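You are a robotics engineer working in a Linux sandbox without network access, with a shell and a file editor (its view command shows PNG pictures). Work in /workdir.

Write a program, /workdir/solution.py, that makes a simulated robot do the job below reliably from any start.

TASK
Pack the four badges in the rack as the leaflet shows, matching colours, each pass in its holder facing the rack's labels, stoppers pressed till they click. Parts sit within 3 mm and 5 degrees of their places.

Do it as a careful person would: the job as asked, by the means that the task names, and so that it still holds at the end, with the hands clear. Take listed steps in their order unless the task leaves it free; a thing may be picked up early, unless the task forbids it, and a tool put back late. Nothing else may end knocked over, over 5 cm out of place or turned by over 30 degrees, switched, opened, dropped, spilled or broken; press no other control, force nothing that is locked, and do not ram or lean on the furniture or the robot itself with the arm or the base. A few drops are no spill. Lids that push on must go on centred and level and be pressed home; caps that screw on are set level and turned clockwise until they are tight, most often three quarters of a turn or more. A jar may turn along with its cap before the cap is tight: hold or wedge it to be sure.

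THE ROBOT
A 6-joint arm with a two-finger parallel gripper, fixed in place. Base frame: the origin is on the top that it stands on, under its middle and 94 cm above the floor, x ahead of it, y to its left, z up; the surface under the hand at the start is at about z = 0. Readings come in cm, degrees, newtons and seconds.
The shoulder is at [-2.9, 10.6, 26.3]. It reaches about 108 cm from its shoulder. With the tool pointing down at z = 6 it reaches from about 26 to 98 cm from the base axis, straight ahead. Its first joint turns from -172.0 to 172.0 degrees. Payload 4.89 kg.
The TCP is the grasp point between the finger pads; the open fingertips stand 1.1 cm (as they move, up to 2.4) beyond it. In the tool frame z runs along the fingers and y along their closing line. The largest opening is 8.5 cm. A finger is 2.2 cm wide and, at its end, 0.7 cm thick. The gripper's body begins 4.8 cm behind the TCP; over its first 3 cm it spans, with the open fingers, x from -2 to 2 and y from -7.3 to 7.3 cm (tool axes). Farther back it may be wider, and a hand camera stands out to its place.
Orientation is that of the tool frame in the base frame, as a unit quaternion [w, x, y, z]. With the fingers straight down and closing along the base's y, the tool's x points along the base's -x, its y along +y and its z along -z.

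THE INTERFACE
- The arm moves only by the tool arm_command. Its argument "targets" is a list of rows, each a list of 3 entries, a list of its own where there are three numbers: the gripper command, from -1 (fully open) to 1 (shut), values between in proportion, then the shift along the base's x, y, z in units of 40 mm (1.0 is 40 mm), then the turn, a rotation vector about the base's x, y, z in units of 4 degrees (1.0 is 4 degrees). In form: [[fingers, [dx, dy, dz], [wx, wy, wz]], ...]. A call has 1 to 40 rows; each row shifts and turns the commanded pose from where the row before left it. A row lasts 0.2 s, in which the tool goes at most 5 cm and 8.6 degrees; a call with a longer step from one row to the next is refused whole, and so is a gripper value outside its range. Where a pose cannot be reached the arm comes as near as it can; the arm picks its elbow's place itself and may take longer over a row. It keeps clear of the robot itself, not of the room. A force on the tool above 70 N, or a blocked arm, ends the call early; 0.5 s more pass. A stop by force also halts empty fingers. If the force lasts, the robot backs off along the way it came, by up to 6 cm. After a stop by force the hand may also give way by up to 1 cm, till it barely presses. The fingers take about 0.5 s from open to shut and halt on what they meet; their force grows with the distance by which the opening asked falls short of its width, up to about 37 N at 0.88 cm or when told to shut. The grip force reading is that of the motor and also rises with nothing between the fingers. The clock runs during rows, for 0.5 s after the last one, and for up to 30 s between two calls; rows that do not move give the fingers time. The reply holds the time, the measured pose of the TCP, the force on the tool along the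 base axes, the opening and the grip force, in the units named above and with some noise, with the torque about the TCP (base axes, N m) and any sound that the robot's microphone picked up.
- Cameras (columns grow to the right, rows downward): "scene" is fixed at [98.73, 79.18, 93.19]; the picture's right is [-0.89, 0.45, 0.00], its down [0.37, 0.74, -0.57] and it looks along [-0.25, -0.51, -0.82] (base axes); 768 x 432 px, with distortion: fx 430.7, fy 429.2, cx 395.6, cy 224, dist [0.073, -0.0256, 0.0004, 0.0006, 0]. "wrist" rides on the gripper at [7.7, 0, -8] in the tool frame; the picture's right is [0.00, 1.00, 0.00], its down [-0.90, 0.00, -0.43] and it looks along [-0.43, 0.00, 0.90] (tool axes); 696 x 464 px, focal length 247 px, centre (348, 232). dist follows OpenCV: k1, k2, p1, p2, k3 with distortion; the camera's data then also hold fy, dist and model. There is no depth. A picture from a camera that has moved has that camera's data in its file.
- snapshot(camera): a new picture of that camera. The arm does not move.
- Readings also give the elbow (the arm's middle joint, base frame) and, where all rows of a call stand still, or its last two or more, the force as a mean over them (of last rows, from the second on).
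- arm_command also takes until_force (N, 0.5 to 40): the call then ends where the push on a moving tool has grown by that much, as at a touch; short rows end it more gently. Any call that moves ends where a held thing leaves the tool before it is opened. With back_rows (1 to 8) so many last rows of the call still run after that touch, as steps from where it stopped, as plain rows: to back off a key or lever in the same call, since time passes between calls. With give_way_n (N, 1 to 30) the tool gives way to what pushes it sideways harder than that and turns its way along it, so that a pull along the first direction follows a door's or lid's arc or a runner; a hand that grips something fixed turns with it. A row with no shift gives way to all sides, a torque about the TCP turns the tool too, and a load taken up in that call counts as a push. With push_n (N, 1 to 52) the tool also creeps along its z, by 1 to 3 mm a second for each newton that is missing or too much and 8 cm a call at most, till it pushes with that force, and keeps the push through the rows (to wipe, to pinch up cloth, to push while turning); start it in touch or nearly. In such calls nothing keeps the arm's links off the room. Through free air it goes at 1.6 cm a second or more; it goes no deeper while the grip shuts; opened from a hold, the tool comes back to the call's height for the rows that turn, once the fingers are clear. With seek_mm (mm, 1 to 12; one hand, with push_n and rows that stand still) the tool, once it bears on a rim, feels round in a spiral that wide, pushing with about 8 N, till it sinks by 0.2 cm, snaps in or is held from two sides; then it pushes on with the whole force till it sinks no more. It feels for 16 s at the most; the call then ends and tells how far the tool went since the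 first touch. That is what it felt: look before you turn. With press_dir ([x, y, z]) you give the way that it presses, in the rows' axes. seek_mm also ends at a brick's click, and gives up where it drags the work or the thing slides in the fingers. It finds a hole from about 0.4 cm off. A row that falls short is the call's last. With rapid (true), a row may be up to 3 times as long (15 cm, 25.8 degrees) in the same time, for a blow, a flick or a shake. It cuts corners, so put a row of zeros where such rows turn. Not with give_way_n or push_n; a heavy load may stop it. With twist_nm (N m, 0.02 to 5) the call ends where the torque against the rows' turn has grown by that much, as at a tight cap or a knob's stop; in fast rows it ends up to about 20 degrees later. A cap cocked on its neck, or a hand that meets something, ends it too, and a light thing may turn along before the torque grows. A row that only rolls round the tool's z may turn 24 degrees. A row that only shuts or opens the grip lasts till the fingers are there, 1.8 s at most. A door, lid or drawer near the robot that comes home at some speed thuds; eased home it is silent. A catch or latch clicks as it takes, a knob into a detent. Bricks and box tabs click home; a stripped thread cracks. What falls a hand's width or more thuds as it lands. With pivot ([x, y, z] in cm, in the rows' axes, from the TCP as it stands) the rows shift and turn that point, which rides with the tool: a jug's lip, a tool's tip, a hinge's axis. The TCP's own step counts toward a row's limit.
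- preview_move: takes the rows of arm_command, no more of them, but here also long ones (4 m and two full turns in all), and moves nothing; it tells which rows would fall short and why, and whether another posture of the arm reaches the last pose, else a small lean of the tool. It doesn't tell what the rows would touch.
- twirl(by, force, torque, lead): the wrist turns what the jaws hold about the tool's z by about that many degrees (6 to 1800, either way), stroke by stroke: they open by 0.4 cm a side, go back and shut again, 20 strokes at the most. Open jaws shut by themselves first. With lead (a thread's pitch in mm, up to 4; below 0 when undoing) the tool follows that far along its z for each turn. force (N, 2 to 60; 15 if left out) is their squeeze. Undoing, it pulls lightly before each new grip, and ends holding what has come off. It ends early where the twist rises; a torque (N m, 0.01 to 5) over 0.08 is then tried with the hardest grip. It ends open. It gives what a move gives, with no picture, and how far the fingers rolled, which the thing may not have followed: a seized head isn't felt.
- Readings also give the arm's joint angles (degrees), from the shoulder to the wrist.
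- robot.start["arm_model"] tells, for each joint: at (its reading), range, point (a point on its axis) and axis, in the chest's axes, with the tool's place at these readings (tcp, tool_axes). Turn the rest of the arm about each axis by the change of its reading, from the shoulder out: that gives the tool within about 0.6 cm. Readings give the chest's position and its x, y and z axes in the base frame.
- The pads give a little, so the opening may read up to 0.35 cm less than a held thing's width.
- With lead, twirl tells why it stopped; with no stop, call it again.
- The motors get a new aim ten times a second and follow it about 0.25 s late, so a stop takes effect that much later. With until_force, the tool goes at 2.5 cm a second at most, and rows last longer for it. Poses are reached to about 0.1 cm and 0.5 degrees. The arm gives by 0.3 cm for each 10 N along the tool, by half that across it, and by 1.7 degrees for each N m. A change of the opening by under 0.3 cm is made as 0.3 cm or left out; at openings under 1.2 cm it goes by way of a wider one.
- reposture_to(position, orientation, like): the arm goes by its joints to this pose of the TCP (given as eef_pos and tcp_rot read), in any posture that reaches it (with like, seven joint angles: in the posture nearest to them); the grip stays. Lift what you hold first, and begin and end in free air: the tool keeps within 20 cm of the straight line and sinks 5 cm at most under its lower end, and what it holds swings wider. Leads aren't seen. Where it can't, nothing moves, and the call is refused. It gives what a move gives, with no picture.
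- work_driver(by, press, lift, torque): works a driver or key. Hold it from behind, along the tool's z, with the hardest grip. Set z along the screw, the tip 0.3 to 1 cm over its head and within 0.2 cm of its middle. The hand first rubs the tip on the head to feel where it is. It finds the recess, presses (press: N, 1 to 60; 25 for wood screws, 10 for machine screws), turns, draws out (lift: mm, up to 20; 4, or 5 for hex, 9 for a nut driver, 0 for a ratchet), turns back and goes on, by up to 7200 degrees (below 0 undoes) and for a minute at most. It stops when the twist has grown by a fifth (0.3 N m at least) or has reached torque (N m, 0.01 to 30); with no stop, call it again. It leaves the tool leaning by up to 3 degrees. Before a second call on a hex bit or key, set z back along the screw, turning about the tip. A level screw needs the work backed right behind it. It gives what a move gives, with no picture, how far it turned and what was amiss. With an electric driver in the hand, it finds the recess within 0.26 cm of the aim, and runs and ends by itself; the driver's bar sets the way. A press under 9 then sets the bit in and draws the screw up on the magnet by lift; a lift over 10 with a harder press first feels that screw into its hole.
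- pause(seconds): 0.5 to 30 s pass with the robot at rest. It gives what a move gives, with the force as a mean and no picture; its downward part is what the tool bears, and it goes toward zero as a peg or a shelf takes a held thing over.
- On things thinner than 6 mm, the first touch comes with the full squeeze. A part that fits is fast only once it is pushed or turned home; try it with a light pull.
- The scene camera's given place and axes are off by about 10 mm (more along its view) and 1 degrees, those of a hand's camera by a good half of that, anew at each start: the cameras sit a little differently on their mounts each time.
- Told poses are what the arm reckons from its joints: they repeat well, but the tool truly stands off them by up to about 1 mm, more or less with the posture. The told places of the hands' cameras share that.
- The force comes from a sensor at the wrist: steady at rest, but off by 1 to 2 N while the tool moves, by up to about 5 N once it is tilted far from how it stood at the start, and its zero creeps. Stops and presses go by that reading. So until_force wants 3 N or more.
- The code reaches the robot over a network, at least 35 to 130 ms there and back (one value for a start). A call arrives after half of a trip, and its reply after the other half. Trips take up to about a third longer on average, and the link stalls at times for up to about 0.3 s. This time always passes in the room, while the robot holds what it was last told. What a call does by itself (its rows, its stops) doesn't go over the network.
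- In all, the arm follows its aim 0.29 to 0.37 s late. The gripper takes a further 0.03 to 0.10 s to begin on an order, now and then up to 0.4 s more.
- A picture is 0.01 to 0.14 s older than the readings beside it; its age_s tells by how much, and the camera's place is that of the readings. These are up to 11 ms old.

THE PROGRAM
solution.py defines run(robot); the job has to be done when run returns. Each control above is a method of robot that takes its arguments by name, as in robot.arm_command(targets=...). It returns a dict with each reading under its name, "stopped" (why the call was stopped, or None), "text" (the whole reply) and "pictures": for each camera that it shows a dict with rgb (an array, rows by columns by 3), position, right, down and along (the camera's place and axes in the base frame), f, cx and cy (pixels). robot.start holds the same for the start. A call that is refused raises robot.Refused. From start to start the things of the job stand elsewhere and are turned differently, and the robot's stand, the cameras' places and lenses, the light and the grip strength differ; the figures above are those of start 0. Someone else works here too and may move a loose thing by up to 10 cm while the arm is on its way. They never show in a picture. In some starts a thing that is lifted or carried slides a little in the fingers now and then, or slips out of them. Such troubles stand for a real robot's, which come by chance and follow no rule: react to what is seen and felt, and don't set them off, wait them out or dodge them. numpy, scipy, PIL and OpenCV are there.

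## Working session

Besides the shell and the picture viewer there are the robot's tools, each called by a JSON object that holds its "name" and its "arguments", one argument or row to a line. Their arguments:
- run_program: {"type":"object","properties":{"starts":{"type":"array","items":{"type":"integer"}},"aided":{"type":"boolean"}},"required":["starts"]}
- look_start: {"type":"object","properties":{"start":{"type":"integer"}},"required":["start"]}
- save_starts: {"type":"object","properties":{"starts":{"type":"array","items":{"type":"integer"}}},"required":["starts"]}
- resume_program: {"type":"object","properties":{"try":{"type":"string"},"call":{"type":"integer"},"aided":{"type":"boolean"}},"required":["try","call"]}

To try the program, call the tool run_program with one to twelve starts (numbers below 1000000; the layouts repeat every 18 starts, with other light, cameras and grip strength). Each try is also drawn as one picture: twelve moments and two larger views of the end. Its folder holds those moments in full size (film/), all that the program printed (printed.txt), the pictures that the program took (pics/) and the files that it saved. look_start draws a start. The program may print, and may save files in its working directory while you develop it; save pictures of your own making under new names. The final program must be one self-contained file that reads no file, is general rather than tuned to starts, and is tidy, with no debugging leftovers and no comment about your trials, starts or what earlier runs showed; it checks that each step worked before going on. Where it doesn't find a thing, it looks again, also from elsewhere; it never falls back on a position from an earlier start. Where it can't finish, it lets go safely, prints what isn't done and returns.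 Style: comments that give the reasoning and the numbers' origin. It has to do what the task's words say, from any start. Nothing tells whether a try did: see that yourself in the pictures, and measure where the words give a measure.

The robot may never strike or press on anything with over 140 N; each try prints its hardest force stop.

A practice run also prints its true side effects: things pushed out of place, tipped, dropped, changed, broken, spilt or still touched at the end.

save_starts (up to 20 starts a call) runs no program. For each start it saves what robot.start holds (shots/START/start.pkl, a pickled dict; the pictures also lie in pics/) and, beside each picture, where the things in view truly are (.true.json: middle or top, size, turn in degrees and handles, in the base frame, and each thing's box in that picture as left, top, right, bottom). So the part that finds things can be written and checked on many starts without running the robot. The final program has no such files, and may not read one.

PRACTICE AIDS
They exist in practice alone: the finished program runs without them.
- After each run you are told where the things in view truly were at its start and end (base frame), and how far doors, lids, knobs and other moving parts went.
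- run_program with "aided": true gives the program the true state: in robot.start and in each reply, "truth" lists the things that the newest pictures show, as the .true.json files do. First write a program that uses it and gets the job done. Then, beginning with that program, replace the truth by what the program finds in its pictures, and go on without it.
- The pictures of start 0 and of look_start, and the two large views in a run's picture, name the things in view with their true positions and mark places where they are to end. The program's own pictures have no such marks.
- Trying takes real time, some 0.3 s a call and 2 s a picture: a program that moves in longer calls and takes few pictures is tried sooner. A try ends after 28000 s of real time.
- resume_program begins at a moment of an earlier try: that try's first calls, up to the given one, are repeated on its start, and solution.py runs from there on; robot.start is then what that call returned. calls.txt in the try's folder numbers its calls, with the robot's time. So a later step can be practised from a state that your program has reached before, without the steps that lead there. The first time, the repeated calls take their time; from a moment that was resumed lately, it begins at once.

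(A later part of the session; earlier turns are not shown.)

View /workdir/runs/058_start214/film.png

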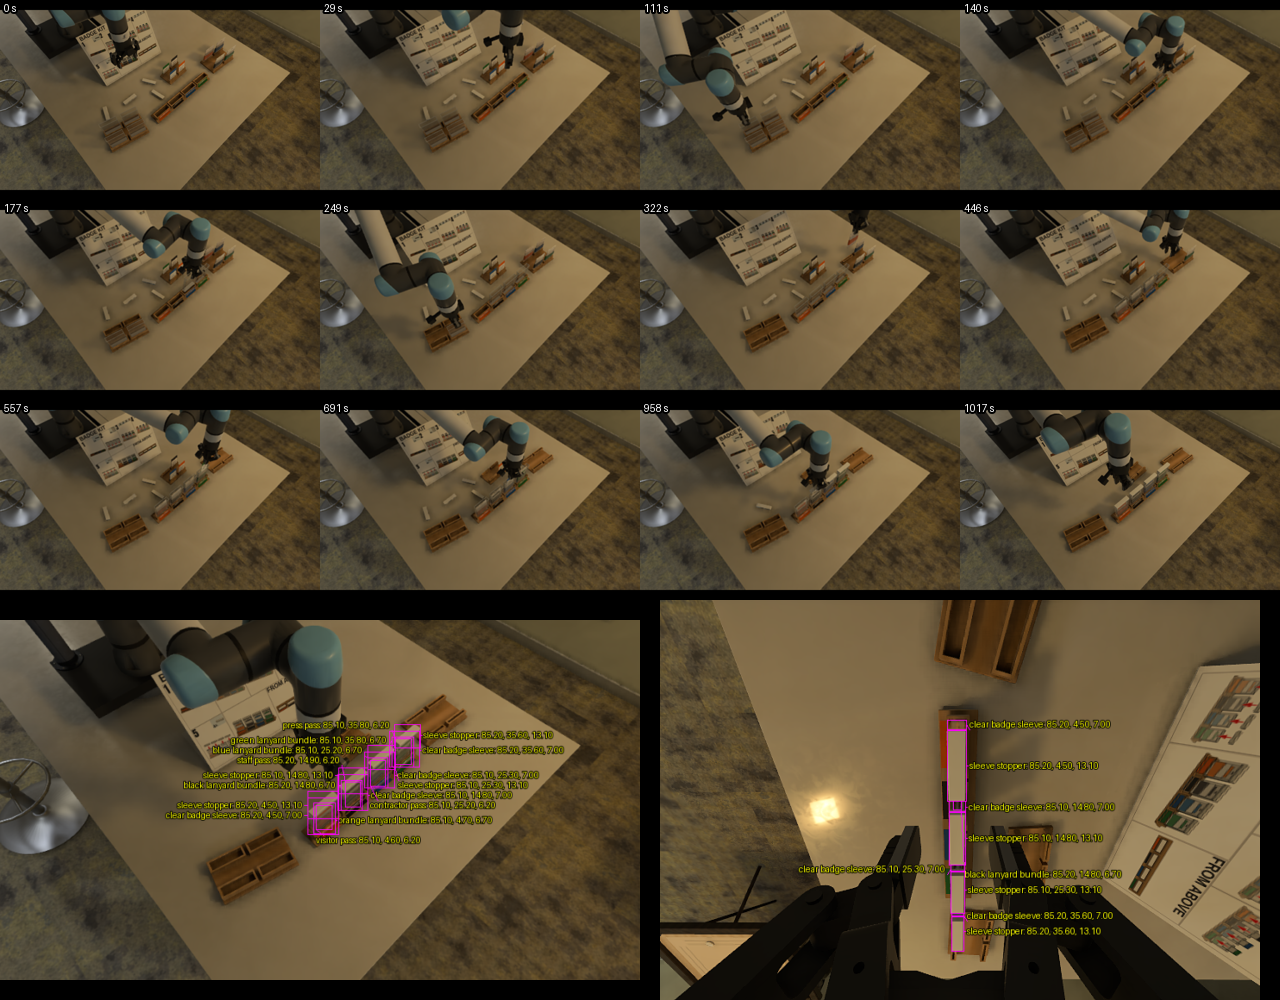

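```bash
cd /workdir; cat src/g_pack.py
```

```text
# -------------------------------------------------------------------------------- packing

CARRY = 26.5                            # a part's top over its pocket: a sleeve then clears the sleeves in the rack
LAST_RESORT = -0.25                     # a clearance that uses up what the arm's model has in hand
# Where to try, in cm along and across the pocket, as long as a part lands on a rim.
FEEL = [(0, 0), (0, 0), (0.3, 0), (-0.3, 0), (0, 0.2), (0, -0.2), (0.6, 0), (-0.6, 0), (1.0, 0), (-1.0, 0)]


class Packer:
    def __init__(self, robot):
        self.arm = Arm(robot)
        self.kit = Kit(self.arm)
        self.grasp = None               # the tool's pose in the frame of the thing that it holds
        self.origin = None              # where that thing was taken from, and by which hold

    def pocket(self, k, turned):
        return self.kit.rack @ shift(POCKET_X[k]) @ turn(z=turned)

    def plan(self, kind, pose, name, pockets, most, aside=0):
        """(grasp, pocket, turn) with the least lean that serves both to take a part and to put it in."""
        room, hold = self.kit.room(name), kind.hold
        heights = (1.2 if kind is SLEEVE else RIM + hold.depth - hold.top, CARRY - hold.top)
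        for pair in itertools.batched((shift(aside) @ grasp for grasp in grasps(hold, most)), 2):
            options = []
            for grasp in pair:
                way_in = [above(pose @ grasp, z) for z in (0, 2, 4)] + [raised(pose @ grasp, max(hold.top + 2, 6))]
                if room.admits(way_in, hold.opening):
                    roll = inverse(pose @ grasp)[5]
                    for k, turned in itertools.product(pockets, (0,) if kind in MARKS else (0, 180)):
                        tools = [self.pocket(k, turned) @ shift(z=z) @ grasp for z in heights]
                        if self.kit.room(name, k).admits(tools, hold.opening):
                            # The far pockets come first, since the arm would have to lean over the near ones.
                            way = abs(self.arm.joints[5] - roll) + abs(roll - inverse(tools[0])[5])
                            options.append((-reach_of(tools[0]) // 3, way, (grasp, k, turned)))
            if options:
                return min(options, key=lambda option: option[:2])[2]
        return None

    def hover(self, pose, grasp, hold):
        """Brings the open hand just over a grasp and takes a picture there."""
        _TAG[0] = 'hover'  #DBG
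        self.arm.grip(hold.opening)
        self.arm.travel(above(pose @ grasp, hold.depth + 3), self.kit.room())
        return self.arm.look()

    def take(self, pose, grasp, hold, slack, askew=False):
        """Goes down on a thing and grips it; gives it up again if the width isn't right.

        A thing that lies askew to the pads shows its width only once it is lifted enough to tip into line.
        """
        arm, tool = self.arm, pose @ grasp
        # Across a sleeve's width the jaws have only 0.1 cm to spare, so they feel their way over it.
        for _ in range(9 if hold.opening - hold.width < 0.5 else 1):
            arm.straight(above(tool, hold.depth + 2.5))
            torque = arm.reply["ft_torque"]
            if arrived := arm.straight(tool, step=0.3, until_force=5) or gap(arm.pose, tool)[0] < 0.2:
                break
            # The twist tells which finger has landed; the hand shifts that way.
            side = np.sign(np.cross(UP, np.subtract(arm.reply["ft_torque"], torque)) @ tool[:3, 1])
            log('! landed', side, arm.pose[2, 3] - tool[2, 3], np.subtract(arm.reply["ft_torque"], torque))  #DBG
            tool = tool @ shift(y=0.08 * side)
        if arrived:
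            arm.grip(0)
        # The pads line the thing up between them; in their plane it stays as it stood.
        move, spin = step_between(np.eye(4), inv(tool) @ arm.pose)
        if arrived and askew:
            arm.rise(4, step=0.5)
        if not arrived or abs(arm.opening - hold.width) > min(slack, hold.width * 0.6):
            felt = f"the grip read {arm.opening} cm" if arrived else arm.reply["stopped"]
            self.let_go(hold)
            raise Lost(felt)
        self.grasp, arm.held = grasp @ shift(move[0], 0, move[2]) @ turn(y=spin[1]), arm.opening
        self.origin = pose, hold

    def lift(self, kind):
        arm = self.arm
        _TAG[0] = 'gripped ' + kind.name; self.arm.look(); _HELD[:] = kind.name, self.grasp, kind.size[2]; tcheck('gripped', kind.name, self.arm.pose @ inv(self.grasp), kind.size[2])  #DBG
        arm.load = apply(inv(self.grasp), filled([kind.body], 2.5))
        if not arm.rise(max(kind.size[2] + 2, 6), step=1.5):
            raise Trouble(f"stopped while lifting: {arm.reply['stopped']}")

    def let_go(self, hold):
        _HELD[:] = []  #DBG
        self.arm.grip(hold.opening if hold.width > 1 else 1.6)
        self.arm.straight(above(self.arm.aim, hold.depth + 3))

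    def bring(self, kind, k, turned):
        """Carries the held part over its pocket, and sees that the rack is still there."""
        def go_over():
            arm.travel(self.pocket(k, turned) @ shift(z=CARRY - height) @ self.grasp, kit.room())

        arm, kit = self.arm, self.kit
        half_x, half_y, height = kind.size
        moved = np.inf
        for _ in range(4):
            go_over()
            _TAG[0] = 'over pocket'  #DBG
            view, pose = arm.look(), arm.pose @ inv(self.grasp)
            tcheck('carried', kind.name, pose, height)  #DBG
            if kind is SLEEVE and (slid := slid_sleeve(view, pose)) is not None:
                log('! slid in hand', *step_between(pose, slid)); tcheck('carried', kind.name, slid, height)  #DBG
                pose, self.grasp = slid, inv(slid) @ arm.pose
                go_over()
            held = [(pose, [block(0, 0, half_x, half_y + 0.2, -0.5, height)])]
            seen = kit.rack if moved < 1 else confirm([view], LABELLED_RACK, kit.rack, kit.rack_hiders(held))
            if seen is not None:
                kit.rack = seen
                return self.pocket(k, turned)
            moved = kit.study_rack()
        raise Trouble("the rack does not stay in its place")

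    def put(self, place, x, y, z, step=0.5, force=6):
        """Moves the held part's foot to a spot in the place's frame, or to a touch; returns the height it got to."""
        self.arm.straight(place @ shift(x, y, z) @ self.grasp, step, until_force=force)
        log('   foot', (x, y, z), apply(inv(place) @ self.arm.pose @ inv(self.grasp), (0, 0, 0)))  #DBG
        return self.foot()

    def enter(self, place, y, rim, depth, firm=4):
        """Lowers the held part past a rim, feeling round if it lands on it; returns the x that worked."""
        for attempt, (dx, dy) in enumerate(FEEL):
            if self.put(place, dx, y + dy, rim + 2.0) > rim + 2.5:
                raise Trouble("something is in the way over the pocket")
            foot = self.put(place, dx, y + dy, rim - depth, 0.15, force=4)
            if rim - depth + 0.15 <= foot < rim - 0.15:     # in the rim's chamfer, which will centre it
                foot = self.put(place, dx, y + dy, rim - depth - 0.3, 0.15, force=firm)
            if foot < rim - depth + 0.15:
                return dx
            self.arm.rise(1.2)
            if attempt == 0:
                self.gauge(place, rim)
        raise Trouble("the part would not go in")

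    def gauge(self, place, rim):
        """Sets the held part down on the rim's front wall, to feel how far it has slid in the fingers."""
        self.put(place, 0, 0.9, rim + 2.0)
        foot = self.put(place, 0, 0.9, rim - 0.4, 0.15, force=4)
        log('! gauge', foot - rim)  #DBG
        if foot > rim + 0.1:
            self.grasp = raised(self.grasp, foot - rim)
        self.arm.rise(1.0)

    def insert_sleeve(self, place):
        x = self.enter(place, 0, 4.0, 1.0, firm=15)
        if not 0.5 < self.put(place, x / 2, 0, 0, 0.2, force=12) < 2.5:
            raise Trouble("the sleeve did not come down on its pocket's floor")

    def insert_bundle(self, place):
        # The gripped plate lies 0.14 behind the bundle's middle.
        x = self.enter(place, -0.14, RIM, 1.0)
        foot = RIM + 0.25 + BUNDLE.hold.depth - BUNDLE.hold.top
        if self.put(place, x, -0.14, foot, 0.4, force=5) > foot + 0.3:
            raise Trouble("the bundle stuck in its sleeve")

    def insert_pass(self, place):
        """The holder's slot is 0.18 wide and the holder has 0.25 of play, so the slot can't be aimed
        at.  The pass goes down in front of the holder's plate, backs up to it and follows it in."""
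        self.enter(place, 0.45, RIM, 2.0)
        for x, back in [(0, -0.2)] + [(x, -0.28) for x in (0, 0.25, -0.25, 0.5, -0.5, 0.8, -0.8)]:
            self.put(place, x, 0.3, 10.6)
            self.put(place, x, back, 10.6, 0.2)
            if self.put(place, x, back, 8.6, 0.12, force=3.5) < 8.8:
                break
            self.put(place, x, back, 10.6)
        else:
            raise Trouble("the pass did not find its holder's slot")
        foot = RIM + 0.25 + PASS.hold.depth - PASS.hold.top
        self.put(place, x, 0, 8.3, 0.2, force=3.5)
        if self.put(place, x, 0, foot, 0.25, force=3.5) > foot + 0.3:
            raise Trouble("the pass stuck in its holder")
        # The holder may have landed 0.35 off the middle.  The pass has up to 0.14 of play in it,
        # so strokes that die away shove it to the middle whatever that play is.
        for x in (0.24, -0.2, 0.16, -0.12, 0.08, 0):
            self.put(place, x, 0, foot, 0.1, force=3.5)

    def insert_stopper(self, place):
        """Returns whether it clicked; that takes about 20 N."""
        self.enter(place, 0, RIM, 0.35, firm=10)
        self.arm.rise(-3.0, 0.12, until_force=28)
        return bool(self.arm.reply.get("heard"))

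    def press(self, opening, height, force):
        """Lowers the empty fingertips to a height, or until they press with a force; returns how low they got."""
        def tips():
            return apply(arm.pose, [(x, 0, finger_tip(opening)) for x in (-1.1, 1.1)])[:, 2].min()

        arm = self.arm
        arm.grip(opening)
        start = arm.aim
        arm.rise(height - tips(), 0.25, until_force=force)
        reached = tips()
        log('   pressed', reached, arm.reply.get('heard'))  #DBG
        arm.straight(start)
        return reached

    def foot(self):
        """The height of the held part's foot, or of where it would be."""
        return (self.arm.pose @ inv(self.grasp))[2, 3]

    def insert(self, kind, k, turned):
        """Gets the held part into its place at pocket k; returns whether something clicked."""
        method = (self.insert_sleeve, self.insert_bundle, self.insert_pass, self.insert_stopper)[STEPS.index(kind)]
        for tries_left in (2, 1, 0):
            place = self.bring(kind, k, turned)
            try:
                return method(place)
            except Lost:
                # From so low a part can only have fallen into its place.
                if self.foot() > {SLEEVE: 3.5, PASS: 9.0}.get(kind, RIM - 0.2):
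                    raise
                return False
            except Trouble as trouble:
                log('! insert', trouble)  #DBG
                self.arm.rise(CARRY - kind.size[2] - self.foot(), step=1)
                if not tries_left:
                    raise
                self.kit.study_rack()

    def install(self, kind, k, turned):
        """Puts the held part in at pocket k, lets go of it, and feels that it has gone all the way down."""
        clicked = self.insert(kind, k, turned)
        self.let_go(kind.hold)
        # Half open, the fingertips bear on a sleeve's walls; shut, they fit between them.
        opening, top, force = {SLEEVE: (1.2, RIM, 12), STOPPER: (0, RIM + 1.1, 30)}.get(kind, (0, RIM, 6))
        for tries_left in () if clicked else (1, 0):
            reached = self.press(opening, top - 0.3 - force / 30, force)
            if kind not in MARKS and reached < top - 0.45:
                raise Lost(f"the {kind.name} was not felt in its place")
            if reached < top + 0.3:
                break
            if not tries_left:
                raise Stuck(f"a {kind.name} stands too high in its place")
        self.kit.packed[k] += 1
        _TAG[0] = 'placed ' + kind.name; self.arm.look(); tcheck(f'placed {bool(clicked)}', kind.name, self.pocket(k, turned) @ shift(z={SLEEVE: 1.2, BUNDLE: 1.5, PASS: 1.9, STOPPER: 12.2}[kind]), kind.size[2])  #DBG

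    def pack_from(self, kind):
        """Takes one more part from its stand to the rack."""
        kit, stand = self.kit, self.kit.stands[kind]
        if not stand.studied:
            kit.study(kind)
        open_pockets = [k for k in range(4) if kit.packed[k] == STEPS.index(kind)]

        def plan(slot, most):
            pockets = [k for k in open_pockets if stand.parts[slot][0] in (None, kit.labels[k])]
            # A pass that has fallen into the stand may lean on this one, so it is then gripped by its outer half.
            outward = -np.sign((inv(stand.part(slot)) @ stand.pose)[0, 3]) * (kind is PASS and bool(kit.strays))
            return self.plan(kind, stand.part(slot), (kind, slot), pockets, most, 1.4 * outward)

        slots = sorted(stand.parts, key=lambda slot: reach_of(stand.part(slot)))
        slot, chosen = next(((slot, found) for slot in slots if (found := plan(slot, 30))), (None, None))
        if not chosen:
            if len(slots) < 4 and any(self.pull_nearer(stand, lambda: all(plan(slot, most) for slot in slots[::-1]))
                                      for most in (20, 30)):
                return
            slot, chosen = next(((slot, found) for slot in slots if (found := plan(slot, 55))), (None, None))
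        if not chosen:
            raise Trouble(f"no {kind.name} is within reach")
        grasp, k, turned = chosen
        log('== take', kind.name, slot, stand.parts[slot], 'pocket', k, 'lean', np.degrees(np.arccos(-grasp[2, 2])))  #DBG
        pose = self.approach(stand, inv(stand.pose) @ stand.part(slot), grasp, kind.hold)
        with self.minding(Stray(kind, stand.parts.pop(slot)[0])):
            self.take(pose, grasp, kind.hold, 0.12)
            self.lift(kind)
            self.install(kind, k, turned)

    @contextlib.contextmanager
    def minding(self, stray):
        """If the work on a part fails, sets it down again unless it has fallen, and looks where it is."""
        try:
            yield
        except Trouble:
            self.put_back()
            self.look_for(stray)
            raise

    def put_back(self):
        """Sets down what the hand holds where it came from."""
        with contextlib.suppress(Lost):
            if self.arm.held:
                log('! put back')  #DBG
                pose, hold = self.origin
                self.arm.travel(raised(pose @ self.grasp, 8), self.kit.room())
                self.arm.straight(raised(pose @ self.grasp, -0.4), step=0.3, until_force=4)
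< truncated lines 286-411 >
...g', kind.name, length, bearing, 'lean', np.degrees(np.arccos(-tool[2, 2])))  #DBG
                    with self.minding(stray):
                        arm.grip(0)
                        arm.travel(raised(tool, 5), kit.room())
                        arm.straight(raised(tool, -0.8), step=0.2, until_force=4)
                        if gap(arm.pose, tool)[0] > 0.6:
                            raise Trouble(f"the fingertips did not come down on the {kind.name}")
                        arm.follow([], rest=4, push_n=8, press_dir=[0, 0, -1])
                        arm.straight(strokes[-1] @ arm.aim, step=0.3, push_n=8, press_dir=[0, 0, -1])
                    stray.pose = strokes[-1] @ pose
                    self.look_for(stray)
                    return True
        return False

    def set_down(self, berth):
        """Lowers the held part to a touch; if it lands on a gap's wall, it tries to either side."""
        arm = self.arm
        arm.travel(raised(berth @ self.grasp, 5), self.kit.room())
        for aside in (0, 0.4, -0.4, 0.8, -0.8):
            tool = berth @ shift(y=aside) @ self.grasp
            arm.straight(raised(tool, 3))
            arm.straight(raised(tool, -0.4), step=0.3, until_force=4)
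            log('! set down', aside, arm.pose[2, 3] - tool[2, 3])  #DBG
            if arm.pose[2, 3] < tool[2, 3] + 1:
                return
            arm.rise(1)

    def approach(self, stand, where, grasp, hold):
        """Hovers over a pose in a stand's frame and sees that the stand is still there; returns that pose."""
        view = self.hover(stand.pose @ where, grasp, hold)
        seen = confirm([view], stand.kind.stand, stand.pose, self.kit.stand_hiders(stand))
        if seen is not None:
            stand.pose = seen
        elif self.kit.study(stand.kind) > 1:
            raise Trouble(f"the stand of the {stand.kind.name}s has been moved")
        else:
            self.hover(stand.pose @ where, grasp, hold)
        if hold is stand.kind.hold: tcheck('to take', stand.kind.name, stand.pose @ where, stand.kind.size[2])  #DBG
        return stand.pose @ where

    def pull_nearer(self, stand, good):
        """Slides a stand the shortest free way to where good() holds.  Returns whether it did."""
        start = stand.pose
        inward = np.degrees(np.arctan2(*(SHOULDER - start[:3, 3])[1::-1]))
        moves = itertools.product(range(2, 19, 2), range(-60, 61, 20), range(-75, 76, 15))
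        for length, bearing, spin in sorted(moves, key=lambda m: m[0] + abs(m[1]) / 60 + abs(m[2]) / 8):
            goal = shift(*apply(turn(z=inward + bearing), (length, 0, 0))) @ start @ turn(z=spin)
            if self.slides_freely(stand, goal):
                stand.pose = goal
                fine = good()
                stand.pose = start
                if fine and self.slide(stand, goal):
                    stand.home = start if stand.home is None else stand.home
                    return True
        return False

    def slides_freely(self, stand, goal):
        kind = stand.kind
        room = self.kit.room(kind, *((kind, slot) for slot in stand.parts))
        rim = filled([block(0, 0, *kind.base, 1.5, 1.5)], 1.5)
        gaps = [room.distance(apply(between(stand.pose, goal, t), rim)).min() for t in np.linspace(0, 1, 9)]
        footing = apply(goal, corners_of(*block(0, 0, 7, 6, 0, 0)))
        return min(gaps) > min(1.0, gaps[0] - 0.1) and self.kit.on_table(footing)

    def slide(self, stand, goal):
        """Slides a stand by an empty slot's wall.  Returns False if there is no such grip."""
        kind, start = stand.kind, stand.pose
        rooms = []
        for stand.pose in (goal, between(start, goal, 0.5), start):
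            rooms.insert(0, (stand.pose, self.kit.room(kind)))
        spots = [shift(x + along, y + np.sign(y) * kind.handle_offset)
                 for along in (0, -1, 1, -2, 2) for x, y in kind.slots if (x, y) not in stand.parts]
        grips = [spot @ grasp for grasp in grasps(kind.handle, 50) for spot in spots]
        for spare, grasp in itertools.product((0.3, LAST_RESORT), grips):
            if (all(room.admits([pose @ grasp, raised(pose @ grasp, 4.5)], kind.handle.opening, spare)
                    for pose, room in rooms) and abs(inverse(start @ grasp)[5] - inverse(goal @ grasp)[5]) < 120):
                break
        else:
            return False
        log('== slide', kind.name, xyy(inv(start) @ goal), grasp[:2, 3], 'lean', np.degrees(np.arccos(-grasp[2, 2])))  #DBG
        self.take(self.approach(stand, np.eye(4), grasp, kind.handle), grasp, kind.handle, 0.3)
        rows = 1 + int(max(np.divide(gap(stand.pose, goal), (0.5, 2))))
        way = [between(stand.pose, goal, (k + 1) / rows) @ self.grasp for k in range(rows)]
        try:
            self.arm.follow(way, until_force=12)
        finally:
            reached = self.arm.pose @ inv(self.grasp)
            stand.pose = flat(*reached[:2, 3], yaw_of(reached))
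            log('! slid', xyy(inv(goal) @ reached), self.arm.reply['stopped'] and 'stopped')  #DBG
            self.arm.grip(kind.handle.opening)
            self.let_go(kind.handle)
        return True

    def pack_stopper(self):
        """Takes one more stopper to the rack; the farthest pocket, which is the hardest to serve, has first pick."""
        kit = self.kit
        if not kit.stoppers:
            kit.seek_stoppers()
        pockets = sorted((k for k in range(4) if kit.packed[k] == 3), key=lambda k: -reach_of(self.pocket(k, 0)))
        plans = ((n, self.plan(STOPPER, pose, (STOPPER, n), [k], most))
                 for k in pockets for most in (0, 10, 20, 35) for n, pose in enumerate(kit.stoppers))
        n, chosen = next((plan for plan in plans if plan[1]), (0, None))
        if not chosen:
            return self.fetch_stopper(n, pockets[0])
        grasp, k, turned = chosen
        log('== take stopper', xyy(kit.stoppers[n]), 'pocket', k, 'lean', np.degrees(np.arccos(-grasp[2, 2])))  #DBG
        with self.at_stopper(n, grasp, STOPPER.hold) as pose:
            self.take(pose, grasp, STOPPER.hold, 0.12)
        with self.minding(Stray(STOPPER, None)):
            self.lift(STOPPER)
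            self.install(STOPPER, k, turned)

    @contextlib.contextmanager
    def at_stopper(self, n, grasp, hold):
        """Hovers over a stopper and gives its exact pose; if the work on it fails, looks where it went."""
        kit = self.kit
        view = self.hover(kit.stoppers[n], grasp, hold)
        pose = kit.stoppers.pop(n)
        fit = locate([view], STOPPER_HEAD, pose, 1.5, 10, lambda _: kit.hiders(), wooden=False)
        log('stopper check', xyy(inv(pose) @ fit.pose), fit.support)  #DBG
        try:
            if fit.support < FOUND:
                raise Trouble("a stopper is not where it was")
            tcheck('to take', 'stopper', fit.pose, 1.7)  #DBG
            yield fit.pose
        except Trouble:
            kit.refind_stopper(pose, 14)
            raise

    def roomiest(self, n, options, spare):
        """Of (cost, grasp, hold) for a stopper, the (grasp, hold) that best keeps the arm clear; or None."""
        pose, room, merits = self.kit.stoppers[n], self.kit.room((STOPPER, n)), []
        for cost, grasp, hold in options:
            if room.admits([pose @ grasp, raised(pose @ grasp, 6)], hold.opening, spare):
                merits.append((min(room.clearance(inverse(pose @ grasp), hold.opening), 0.75) - cost, (grasp, hold)))
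        log('roomiest', len(merits), max([m[0] for m in merits], default=0))  #DBG
        return max(merits, key=lambda merit: merit[0], default=(0, None))[1]

    def drag_stopper(self, n):
        """Draws a stopper that no grip reaches nearer, with the shut fingertips pressing on its near end."""
        arm, kit, pose = self.arm, self.kit, self.kit.stoppers[n]
        end = min((shift(x, 0, STOPPER.hold.top) for x in (-3.9, 3.9)), key=lambda end: reach_of(pose @ end))
        inward = (SHOULDER - apply(pose @ end, (0, 0, 0))) * (1, 1, 0)
        outward = np.degrees(np.arctan2(-inward[1], -inward[0])) - yaw_of(pose)
        hold = Hold(STOPPER.hold.top, 0, 0, 0)
        # The hand leans away from the robot, so the lower finger's outer edge is what touches.
        touches = [(abs(skew) / 400, end @ turn(z=outward + skew) @ turn(y=-lean) @ turn(z=90 * side) @ DOWN
                    @ shift(0, -0.7 * side, -finger_tip(0)), hold)
                   for skew in range(-30, 31, 10) for lean in range(20, 56, 5) for side in (-1, 1)]
        grasp, _ = self.roomiest(n, touches, LAST_RESORT) or (None, None)
        stroke = shift(*inward * 2 / np.linalg.norm(inward))    # the fingertips slide too: it follows by 0.4 cm
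        if grasp is None or not kit.room((STOPPER, n)).admits([stroke @ pose @ grasp], 0, LAST_RESORT):
            raise Trouble("a stopper lies out of reach")
        log('== drag stopper', xyy(pose), 'lean', np.degrees(np.arccos(-grasp[2, 2])))  #DBG
        with self.at_stopper(n, grasp, hold) as pose:
            arm.straight(raised(pose @ grasp, 1))
            if not arm.straight(raised(pose @ grasp, -0.5), step=0.1, until_force=4):
                arm.straight(stroke @ arm.aim, step=0.3, until_force=15)
            arm.rise(4)
        kit.refind_stopper(pose, 10)

    def fetch_stopper(self, n, k):
        """Takes a stopper that lies far off or hemmed in by any grip, and lays it where pocket k can be served."""
        kit, pose, room = self.kit, self.kit.stoppers[n], self.kit.room((STOPPER, n))
        # Farther off its middle than 2 cm, a skew grip would squeeze it out of the fingers.
        chosen = self.roomiest(n, (
            (abs(skew) / 400 + abs(x) / 40 + (1 + grasp[2, 2]) / 3, shift(x) @ turn(z=skew) @ grasp,
             STOPPER.hold._replace(opening=4.0 + abs(skew) / 13))
            for x in (0, -2, 2) for skew in range(-30, 31, 15) for grasp in grasps(STOPPER.hold, 55)), 0.05)
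        if not chosen:
            return self.drag_stopper(n)
        grasp, hold = chosen
        for goal in kit.free_places(pose, 6, 4, (STOPPER, n)):
            if (room.admits([goal @ grasp, raised(goal @ grasp, 6)], hold.opening, 0.5)
                    and room.admits([raised(goal, z) @ next(grasps(STOPPER.hold, 0)) for z in (1.5, 12)], 8.5, 1.5)
                    and self.plan(STOPPER, goal, (STOPPER, n), [k], 35)):
                break
        else:
            raise Trouble("there is no free place to lay a stopper")
        log('== fetch stopper', xyy(pose), 'to', xyy(goal), xyy(grasp), 'lean', np.degrees(np.arccos(-grasp[2, 2])))  #DBG
        with self.at_stopper(n, grasp, hold) as pose:
            self.take(pose, grasp, hold, 1.2)
        with self.minding(Stray(STOPPER, None)):
            self.lift(STOPPER)
            self.arm.travel(raised(goal @ self.grasp, 5), kit.room())
            self.put(goal, 0, 0, -0.2, 0.3, force=4)
            self.let_go(hold)
        kit.refind_stopper(goal, 8)

    def restore(self, stand):
        """Slides an emptied stand back to where it was pulled from."""
        if not self.slide(stand, stand.home):
            print(f"Not done: the stand of the {stand.kind.name}s could not be put back.")
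        elif gap(stand.pose, stand.home)[0] > 2:
            raise Trouble("a stand stopped short of its place")
        stand.home = None

    def advance(self):
        kit, kind = self.kit, STEPS[min(self.kit.packed)]
        if not kit.explored:
            return kit.explore()
        away = [stand for stand in kit.stands.values() if stand.home is not None and not stand.parts]
        if self.arm.blocked:            # only the leaflet is tall enough for that: it may have been moved
            self.arm.blocked = False
            kit.find_leaflet(kit.survey())
        if any(stray.fresh and self.pack_stray(stray) for stray in list(kit.strays)):
            return
        if kit.strays and not (kit.stoppers if kind is STOPPER else kit.stands[kind].parts):
            # With its neighbours gone, a part may be easier to see and to grip.
            stray = min(kit.strays, key=lambda stray: stray.searches)
            stray.searches += 1
            if stray.searches > 2:
                raise Stuck(f"a {kind.name} has fallen where it can't be found or gripped")
            kit.track_down(stray, stray.spot)
        elif away:
            self.restore(away[0])
        elif kind is STOPPER:
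            self.pack_stopper()
        else:
            self.pack_from(kind)

    def pack(self):
        effort = collections.Counter()  # spent on each part: a setback counts three times as much as a step
        while min(self.kit.packed) < 4:
            effort[sum(self.kit.packed)] += 1
            try:
                self.advance()
            except Trouble as trouble:
                _HELD[:] = []; log('! setback', trouble); _TAG[0] = 'setback'; self.arm.look(); log('! truth', [(t['name'][:12], t['centre'], t['tilt']) for t in _TRUTH[0] or [] if t['tilt'] > 4])  #DBG
                if self.arm.held:
                    raise
                effort[sum(self.kit.packed)] += 2
                print("Setback:", trouble)
            if max(effort.values()) > 18:
                raise Stuck("too many tries at one part")

    def withdraw(self):
        """Sets down what the hand still holds where it came from, and takes the hand clear."""
        arm = self.arm
        with contextlib.suppress(Trouble):
            self.put_back()
        with contextlib.suppress(Trouble):
            high = perch(arm.pose, 30)
            if high is not None:
                arm.travel(forward(high)[0], self.kit.room())

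    def report(self):
        for k, done in enumerate(self.kit.packed):
            if done < 4:
                print(f"Not done: badge {k + 1} of 4 lacks its", ", ".join(kind.name for kind in STEPS[done:]))
        for kind, stand in self.kit.stands.items():
            if stand.home is not None:
                print(f"Not done: the stand of the {kind.name}s has not been put back.")
        if min(self.kit.packed) == 4:
            print("All four badges are packed.")


def run(robot):
    packer = Packer(robot)
    _P[0] = packer  #DBG
    try:
        packer.pack()
    except (Trouble, Stuck) as trouble:
        log('TROUBLE', trouble)  #DBG
        _TAG[0] = 'trouble'; packer.arm.look(); log('! truth', [(t['name'][:12], t['centre'], t['tilt']) for t in _TRUTH[0] or [] if t['tilt'] > 4])  #DBG
        print("Stopped:", trouble)
    except Exception as error:          # whatever went wrong, the hand still has to let go safely
        import traceback; log('TROUBLE', traceback.format_exc())  #DBG
        print("Stopped by an unforeseen error:", repr(error))
    packer.withdraw()
    packer.report()
    _TAG[0] = 'end'; packer.kit.rack is None or packer.kit.look_at(packer.kit.rack[:3, 3], yaw_of(packer.kit.rack) - 90, 12, 42, span=32 * packer.kit.rack[:3, 0]); log('cpu', time.process_time())  #DBG
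```

```bash
cd /workdir; head -30 runs/058_start214/calls.txt; wc -l runs/058_start214/calls.txt; ls runs/058_start214 runs/058_start214/pics | head -40; cat dev/r15.py
```

```text
1 2.2 s arm_command
2 7.7 s arm_command
3 7.8 s snapshot
4 10.9 s arm_command
5 11.0 s snapshot
6 14.1 s arm_command
7 14.2 s snapshot
8 17.3 s arm_command
9 17.4 s snapshot
10 21.5 s arm_command
11 21.6 s snapshot
12 25.3 s arm_command
13 25.4 s snapshot
14 29.2 s arm_command
15 29.2 s snapshot
16 33.0 s arm_command
17 33.1 s snapshot
18 48.3 s arm_command
19 48.4 s snapshot
20 51.0 s arm_command
21 51.1 s snapshot
22 61.9 s arm_command
23 62.0 s snapshot
24 65.6 s arm_command
25 65.7 s snapshot
26 69.3 s arm_command
27 69.4 s snapshot
28 73.2 s arm_command
29 73.2 s snapshot
30 94.2 s arm_command
399 runs/058_start214/calls.txt
runs/058_start214:
calls.txt
film
film.png
pics
printed.txt
solution.py

runs/058_start214/pics:
000_scene.json
000_scene.png
000_wrist.json
000_wrist.png
004_wrist.json
004_wrist.png
006_wrist.json
006_wrist.png
009_wrist.json
009_wrist.png
011_wrist.json
011_wrist.png
014_wrist.json
014_wrist.png
016_wrist.json
016_wrist.png
019_wrist.json
019_wrist.png
021_wrist.json
021_wrist.png
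024_wrist.json
024_wrist.png
026_wrist.json
026_wrist.png
029_wrist.json
029_wrist.png
031_wrist.json
031_wrist.png
034_wrist.json
034_wrist.png
036_wrist.json
from g1 import *
def final(d):
    F=sorted(glob.glob(f'/workdir/runs/{d}/v[0-9]*.pkl')); O=[pickle.load(open(f,'rb')) for f in F]
    if min(O[-1]['state']['packed'])<4: return None
    rack=O[-1]['state']['rack']; P={}
    for o in O:
        for t in o['truth'] or []:
            kind=[k for k in ('stand','rack','stopper','sleeve','bundle','pass','') if k in t['name']][0]
            c=apply(inv(rack),t['centre']); k=np.argmin(abs(np.array(POCKET_X)-c[0])); e=(c-(POCKET_X[k],0,0))
            if abs(e[:2]).max()<1.2 and c[2]<14: P[kind,k]=e[:2]
    S=np.array([P[s,k] for k in range(4) for s in('sleeve','stopper')]); X=np.repeat(POCKET_X,2)
    ref=lambda k:np.array([S[:,0].mean(),np.polyval(np.polyfit(X,S[:,1],1),POCKET_X[k])])
    return np.array([[P[s,k]-ref(k) for k in range(4)] for s in('bundle','pass')])
if __name__=='__main__':
    A=[]
    for r in sys.argv[1:]:
        for d in sorted(glob.glob(f'/workdir/runs/{r}*')):
            d=d.split('/')[-1]
            try: E=final(d)
            except Exception as e: print(d,repr(e)); continue
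            if E is None: continue
            A.append(E); n=np.linalg.norm(E,axis=2)
            if n.max()>.22: i=np.unravel_index(n.argmax(),n.shape); print(d,i[0],i[1],E[i].round(2),n.max().round(2))
    A=np.array(A); print(len(A),'mean',A.mean((0,2)).round(3).tolist(),'sd',A.std((0,2)).round(3).tolist())
```

```bash
cd /workdir; cat src/a_base.py | sed -n 1,143p; cat src/b_shapes.py
```

```text
"""Packs four badges: sleeves, lanyard bundles, passes and stoppers, in the leaflet's order.

Lengths are in cm and angles in degrees; a pose is a 4 x 4 matrix in the base frame, and the
table top is z = 0.  Each thing's own frame has x along its width, y towards its front and its
origin in the middle of its foot.
"""
import collections
import contextlib
import functools
import itertools

import cv2
import numpy as np
from scipy import fft
from scipy.spatial.transform import Rotation

UP = np.array([0.0, 0.0, 1.0])


class Trouble(Exception):
    """A step did not work; the text says what was seen or felt."""


class Lost(Trouble):
    """A part has left the fingers, or is not where they went for it."""


class Stuck(Exception):
    """The job can't be finished; the text says why."""


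# ---------------------------------------------------------------------------------- poses

def shift(x=0.0, y=0.0, z=0.0):
    pose = np.eye(4)
    pose[:3, 3] = x, y, z
    return pose


def turn(x=0.0, y=0.0, z=0.0):
    """The pose that turns by this rotation vector."""
    pose = np.eye(4)
    pose[:3, :3] = cv2.Rodrigues(np.radians([x, y, z]).astype(float))[0]
    return pose


def flat(x, y, yaw):
    """A thing that stands on the table."""
    return shift(x, y) @ turn(z=yaw)


def inv(pose):
    back = np.eye(4)
    back[:3, :3] = pose[:3, :3].T
    back[:3, 3] = -pose[:3, 3] @ pose[:3, :3]
    return back


def apply(pose, points):
    return np.asarray(points, float) @ pose[:3, :3].T + pose[:3, 3]


def yaw_of(pose):
    return np.degrees(np.arctan2(pose[1, 0], pose[0, 0]))


def step_between(a, b):
    """The shift and the rotation vector, in base axes, that take pose a to pose b."""
    return b[:3, 3] - a[:3, 3], Rotation.from_matrix(b[:3, :3] @ a[:3, :3].T).as_rotvec(degrees=True)


def gap(a, b):
    """How far two poses are apart: (cm, degrees)."""
    return tuple(np.linalg.norm(part) for part in step_between(a, b))


def between(a, b, t):
    move, spin = step_between(a, b)
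    pose = turn(*spin * t) @ a
    pose[:3, 3] = a[:3, 3] + move * t
    return pose


def raised(pose, z):
    return shift(z=z) @ pose


def unit(vectors):
    return vectors / (np.linalg.norm(vectors, axis=-1, keepdims=True) + 1e-12)


def above(tool, distance):
    """The tool drawn back, as steeply up as the plane of its pads allows."""
    return shift(*distance * unit(UP - tool[2, 1] * tool[:3, 1])) @ tool


def pose_of(position, columns):
    pose = shift(*position)
    u, _, v = np.linalg.svd(np.array(columns, float).T)
    pose[:3, :3] = u @ v
    return pose


# Fingers straight down, closing along y; the camera is then on the -x side and looks towards +x.
DOWN = np.diag([-1.0, 1.0, -1.0, 1.0])
#DBG{
import pickle, time
_LOG = []; _N = [0]; _TRUTH = [None]; _TAG = ['']
def log(*a):
    if isinstance(a[0], str) and a[0] == 'cmd':
        o = a[3]; _CLK[0] = o['clock']
        a = ('  cmd', a[1], a[2] or '', o['clock'], o['eef_pos'], 'F', o['wrist_force'], o['ft_torque'], 'w', o['width'], o['grasp_force'], (o['stopped'] or '').replace('the force on the tool changed by as much as was asked; the commanded pose now lies on the row\'s line, as far along as the tool got', 'touch'), o.get('heard', ''))
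    with open('log.txt', 'a') as f:
        print(*[np.round(x, 2).tolist() if isinstance(x, (np.ndarray, np.floating)) else x for x in a], file=f)
_CLK = [0]
def keep(view, shot):
    view.number = _N[0]; _N[0] += 1; _TRUTH[0] = shot.get('truth'); view.truth = _TRUTH[0]
    pic = dict(shot['pictures']['wrist']); pic['rgb'] = cv2.imencode('.png', pic['rgb'])[1]
    pickle.dump(dict(picture=pic, width=view.opening, truth=view.truth, mount=view.mount.true, tag=_TAG[0], state=state()), open('v%03d.pkl' % view.number, 'wb'))
    log('look', view.number, _TAG[0], view.tool[:3, 3])
    return view
_HELD = []; _P = [None]; _LAST = [None]
def in_hand(arm):
    if _HELD and arm.reply.get('truth'):
        _TRUTH[0] = arm.reply['truth']; pose = arm.pose @ inv(_HELD[1]); T = tparts(_HELD[0]); c = apply(pose, (0, 0, _HELD[2] / 2))
        if T:
            t = min(T, key=lambda t: np.linalg.norm(t[1][:3, 3] - c))[0]; off = apply(inv(pose), t['centre']) - (0, 0, _HELD[2] / 2)
            if _LAST[0] is not None and (np.abs(off - _LAST[0])[[0, 2]].max() > 0.25): log('! hand', _CLK[0], arm.pose[2, 3].round(), off, 'tilt', t['tilt'], t['foot_top_z'], 'w', arm.opening, arm.reply['stopped'] or '', arm.reply.get('heard', ''))
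            _LAST[0] = off
    else: _LAST[0] = None
def state():
    if _P[0] is None: return None
    k = _P[0].kit
    return dict(rack=k.rack, leaflet=k.leaflet, stands={K.name: (s.pose, dict(s.parts)) for K, s in k.stands.items()}, stoppers=list(k.stoppers), strays=[(s.kind.name, s.colour, s.pose) for s in k.strays], packed=list(k.packed), labels=k.labels, grasp=_P[0].grasp)
def xyy(T): return np.array([T[0, 3], T[1, 3], yaw_of(T)])
def tparts(kind):
    return [(t, shift(*t['centre'])) for t in _TRUTH[0] or [] if [k for k in ('stand', 'stopper', 'sleeve', 'bundle', 'pass', '') if k in t['name']][0] == kind]
def tcheck(label, kind, pose, height):
    c = apply(pose, (0, 0, height / 2)); T = tparts(kind)
    if T:
        t = min(T, key=lambda t: np.linalg.norm(t[1][:3, 3] - c))[0]
        log('TRUE', label, t['name'], 'off', apply(inv(pose), t['centre']) - (0, 0, height / 2), 'yaw', round(float((t['yaw'] + 180 - yaw_of(pose) + 180) % 360 - 180), 1), 'tilt', t['tilt'], t['foot_top_z'])
#DBG}

# --------------------------------------------------------------------------------- shapes

def outline(x, y, half_x, half_y, z):
    """The four edges of a level rectangle."""
    corners = [(x + a * half_x, y + b * half_y, z) for a, b in ((-1, -1), (1, -1), (1, 1), (-1, 1))]
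    return list(zip(corners, corners[1:] + corners[:1]))


def face_outline(half_x, y, z0, z1):
    """The four edges of an upright rectangle: foot, side, top, side."""
    corners = [(-half_x, y, z0), (half_x, y, z0), (half_x, y, z1), (-half_x, y, z1)]
    return list(zip(corners, corners[1:] + corners[:1]))


def block(x, y, half_x, half_y, z0, z1):
    return (x - half_x, y - half_y, z0), (x + half_x, y + half_y, z1)


def filled(blocks, spacing):
    """Points all through the blocks."""
    return np.array([p for low, high in blocks for p in itertools.product(
        *(np.linspace(a, b, 1 + int(np.ceil(abs(b - a) / spacing))) for a, b in zip(low, high)))])


def walls(x, y, outer, inner, top):
    """The four walls of a pocket, as blocks."""
    (a, b), (c, d) = outer, inner
    return ([block(x, y + s * (b + d) / 2, a, (b - d) / 2, 0, top) for s in (-1, 1)]
            + [block(x + s * (a + c) / 2, y, (a - c) / 2, b, 0, top) for s in (-1, 1)])


class Shape:
    """The edges that a thing shows, as points with tangents, and the blocks that hide them."""

    def __init__(self, edges, blocks=(), spacing=0.5):
        points, tangents = [], []
        for start, end in np.array(edges, float):
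            length = np.linalg.norm(end - start)
            count = max(1, int(length / spacing))
            points += [start + (end - start) * (k + 1) / (count + 1) for k in range(count)]
            tangents += [(end - start) / length] * count
        self.points, self.tangents = np.array(points), np.array(tangents)
        self.blocks = np.array(blocks, float).reshape(-1, 2, 3)


# All sizes below were measured by fitting these outlines to calibrated close-ups of the kit.
POCKET_X = (15.6, 5.2, -5.2, -15.6)     # the rack's pockets, left to right as seen from its labels


def rack_shape(labelled):
    edges, blocks = outline(0, 0, 21.2, 3.2, 1.2), [block(0, 0, 21.2, 3.2, -1, 1.2)]
    for x in POCKET_X:
        edges += outline(x, 0, 4.9, 1.745, 4.0) + outline(x, 0, 4.25, 1.1, 3.75)
        blocks += walls(x, 0, (4.9, 1.745), (4.25, 1.1), 3.75)
        for end in (x - 4, x + 4) if labelled else ():      # each pocket has a label on its wall and one before it
            edges += [((end, 1.76, 1.5), (end, 1.76, 3.7)), ((end, 1.9, 1.21), (end, 3.0, 1.21))]
    return Shape(edges, blocks)


def leaflet_shape():
    """The board's outline and its long printed lines."""
    lines = [((-21, 0), (21, 0)), ((-21, 30), (21, 30)), ((-21, 0), (-21, 30)), ((21, 0), (21, 30)),
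             ((-20, 26.8), (20, 26.8)), ((-20, 13.6), (20, 13.6)),
             ((-20, 7.35), (-6.4, 7.35)), ((-20, 5.3), (-6.4, 5.3))]
    return Shape([apply(LEAFLET_LEAN, [(x, 0, z) for x, z in line]) for line in lines], spacing=1.0)


def patch(half_x, y, z0, z1):
    """Level rows of points all over an upright rectangle on a thing's face."""
    x, z = np.meshgrid(np.linspace(-half_x, half_x, 12), np.linspace(z0, z1, 12))
    return np.dstack([x, np.full_like(x, y), z])


# How a thing is gripped: the height of its top, how far below that the fingertips go, the
# opening to come with, and the width that the gripper then reads.
Hold = collections.namedtuple("Hold", "top depth opening width")


class Kind:
    """One sort of part: its half width, half thickness and height, and how it is gripped."""

    def __init__(self, name, size, hold):
        self.name, self.size, self.hold = name, size, Hold(size[2], *hold)
        self.body = block(0, 0, *size[:2], 0, size[2])
        self.opaque = [self.body]       # the blocks that hide what lies behind it


class Slotted(Kind):
    """A sort of part that comes upright in a stand with four slots (all widths are halves)."""

    def __init__(self, name, size, hold, opaque, slot, outer, inner, top):
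        super().__init__(name, size, hold)
        self.top = top
        self.opaque = [block(0, 0, *b) for b in opaque]     # these allow for its leaning either way in its slot
        self.base = (slot[0] + outer[0] + 0.25, slot[1] + outer[1] + 0.85)
        self.slots = [(a * slot[0], b * slot[1]) for a in (-1, 1) for b in (-1, 1)]
        edges, blocks = outline(0, 0, *self.base, 1.0), [block(0, 0, *self.base, -1, 1.0)]
        for x, y in self.slots:
            edges += outline(x, y, *outer, top) + outline(x, y, *inner, top)
            blocks += walls(x, y, outer, inner, top)
        self.stand = Shape(edges, blocks)
        # The stand is pulled by an empty slot: by its outer wall if a finger fits in, else by both walls.
        thickness = outer[1] - inner[1] if inner[1] > 1 else 2 * outer[1]
        self.handle, self.handle_offset = Hold(top, 1.3, thickness + 1.8, thickness), outer[1] - thickness / 2


LEAFLET_LEAN = shift(z=0.62) @ turn(x=30.35)
RACK, LABELLED_RACK, LEAFLET = rack_shape(False), rack_shape(True), leaflet_shape()
SLEEVE = Slotted("sleeve", (4.2, 1.05, 11.6), (2.6, 4.5, 2.1), [],
                 slot=(5.3, 3.8), outer=(4.8, 1.65), inner=(4.3, 1.15), top=2.8)
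BUNDLE = Slotted("bundle", (3.7, 0.65, 10.4), (1.9, 2.5, 0.16), [(3.8, 0.8, 0, 5.8), (3.6, 0.45, 0, 10.5)],
                 slot=(4.8, 4.2), outer=(4.1, 0.8), inner=(3.57, 0.28), top=2.8)
PASS = Slotted("pass", (2.7, 0.04, 8.56), (1.8, 2.5, 0.08), [(2.8, 0.15, 0, 4), (2.8, 0.35, 4, 8.6)],
               slot=(3.8, 3.0), outer=(3.3, 0.57), inner=(2.85, 0.12), top=3.2)
# A stopper is held by its head alone: fingertips lower than that would land on the sleeve's rim.
STOPPER = Kind("stopper", (4.2, 1.05, 1.7), (0.95, 4.0, 2.1))
STOPPER_HEAD = Shape(outline(0, 0, 4.2, 1.05, 1.7) + outline(0, 0, 4.2, 1.05, 0.6),
                     [block(0, 0, 4.2, 1.05, 0.6, 1.7)], 0.3)
STOPPER_RESTS = (0, 62, -62, 90, -90, 180)      # its rolls at rest: on plug, plug and head, side, top
SLEEVE_ENDS = Shape(outline(0, 0, 4.2, 1.05, 11.6) + outline(0, 0, 4.2, 1.05, 0.1), spacing=0.3)    # rim and floor
STEPS = [SLEEVE, BUNDLE, PASS, STOPPER]
# What shows of a part that has fallen: a sleeve's floor, rim and side seams; a holder's plate and
# the lanyard wound round it; a pass's outline; a stopper's head and the narrower plug under it.
FALLEN = {SLEEVE: Shape([edge for z in (0, 11.25, 11.6) for edge in outline(0, 0, 4.2, 1.05, z)]
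                        + face_outline(4.2, 0, 0.5, 11.1)[1::2] + face_outline(3.95, 0, 0.5, 11.1)[1::2]),
          BUNDLE: Shape(face_outline(3.5, -0.1, 0, 10.4)
                        + face_outline(3.6, 0.6, 2.8, 5.7) + face_outline(3.6, -0.6, 2.8, 5.7),
                        [block(0, -0.1, 3.5, 0.08, 0, 10.4), block(0, 0, 3.6, 0.6, 2.8, 5.7)]),
          PASS: Shape(face_outline(2.7, 0, 0, 8.56)),
          STOPPER: Shape(outline(0, 0, 4.2, 1.05, 1.7) + outline(0, 0, 4.2, 1.05, 0.6) + outline(0, 0, 3.97, 0.81, 0),
                         [block(0, 0, 4.2, 1.05, 0.6, 1.7), block(0, 0, 3.97, 0.81, 0, 0.6)], 0.3)}
# A lying part can only be gripped across its width, with the fingertips just off the table.
# That would buckle a pass.
ACROSS = {SLEEVE: Hold(1.05, 1.55, 8.5, 8.4), BUNDLE: Hold(0.65, 1.2, 8.5, 7.0), STOPPER: Hold(1.7, 1.4, 8.5, 8.4)}
RIM = 12.8                              # the top of a sleeve in the rack


def rolled(angle):
    """A stopper turned about its long middle line."""
    return shift(z=0.85) @ turn(x=angle) @ shift(z=-0.85)


def lowest(kind, pose):
    return apply(pose, FALLEN[kind].points)[:, 2].min()


def laid(place, angle):
    """A stopper that touches the table at a place, rolled by an angle."""
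    return raised(place @ rolled(angle), -lowest(STOPPER, rolled(angle)))
```

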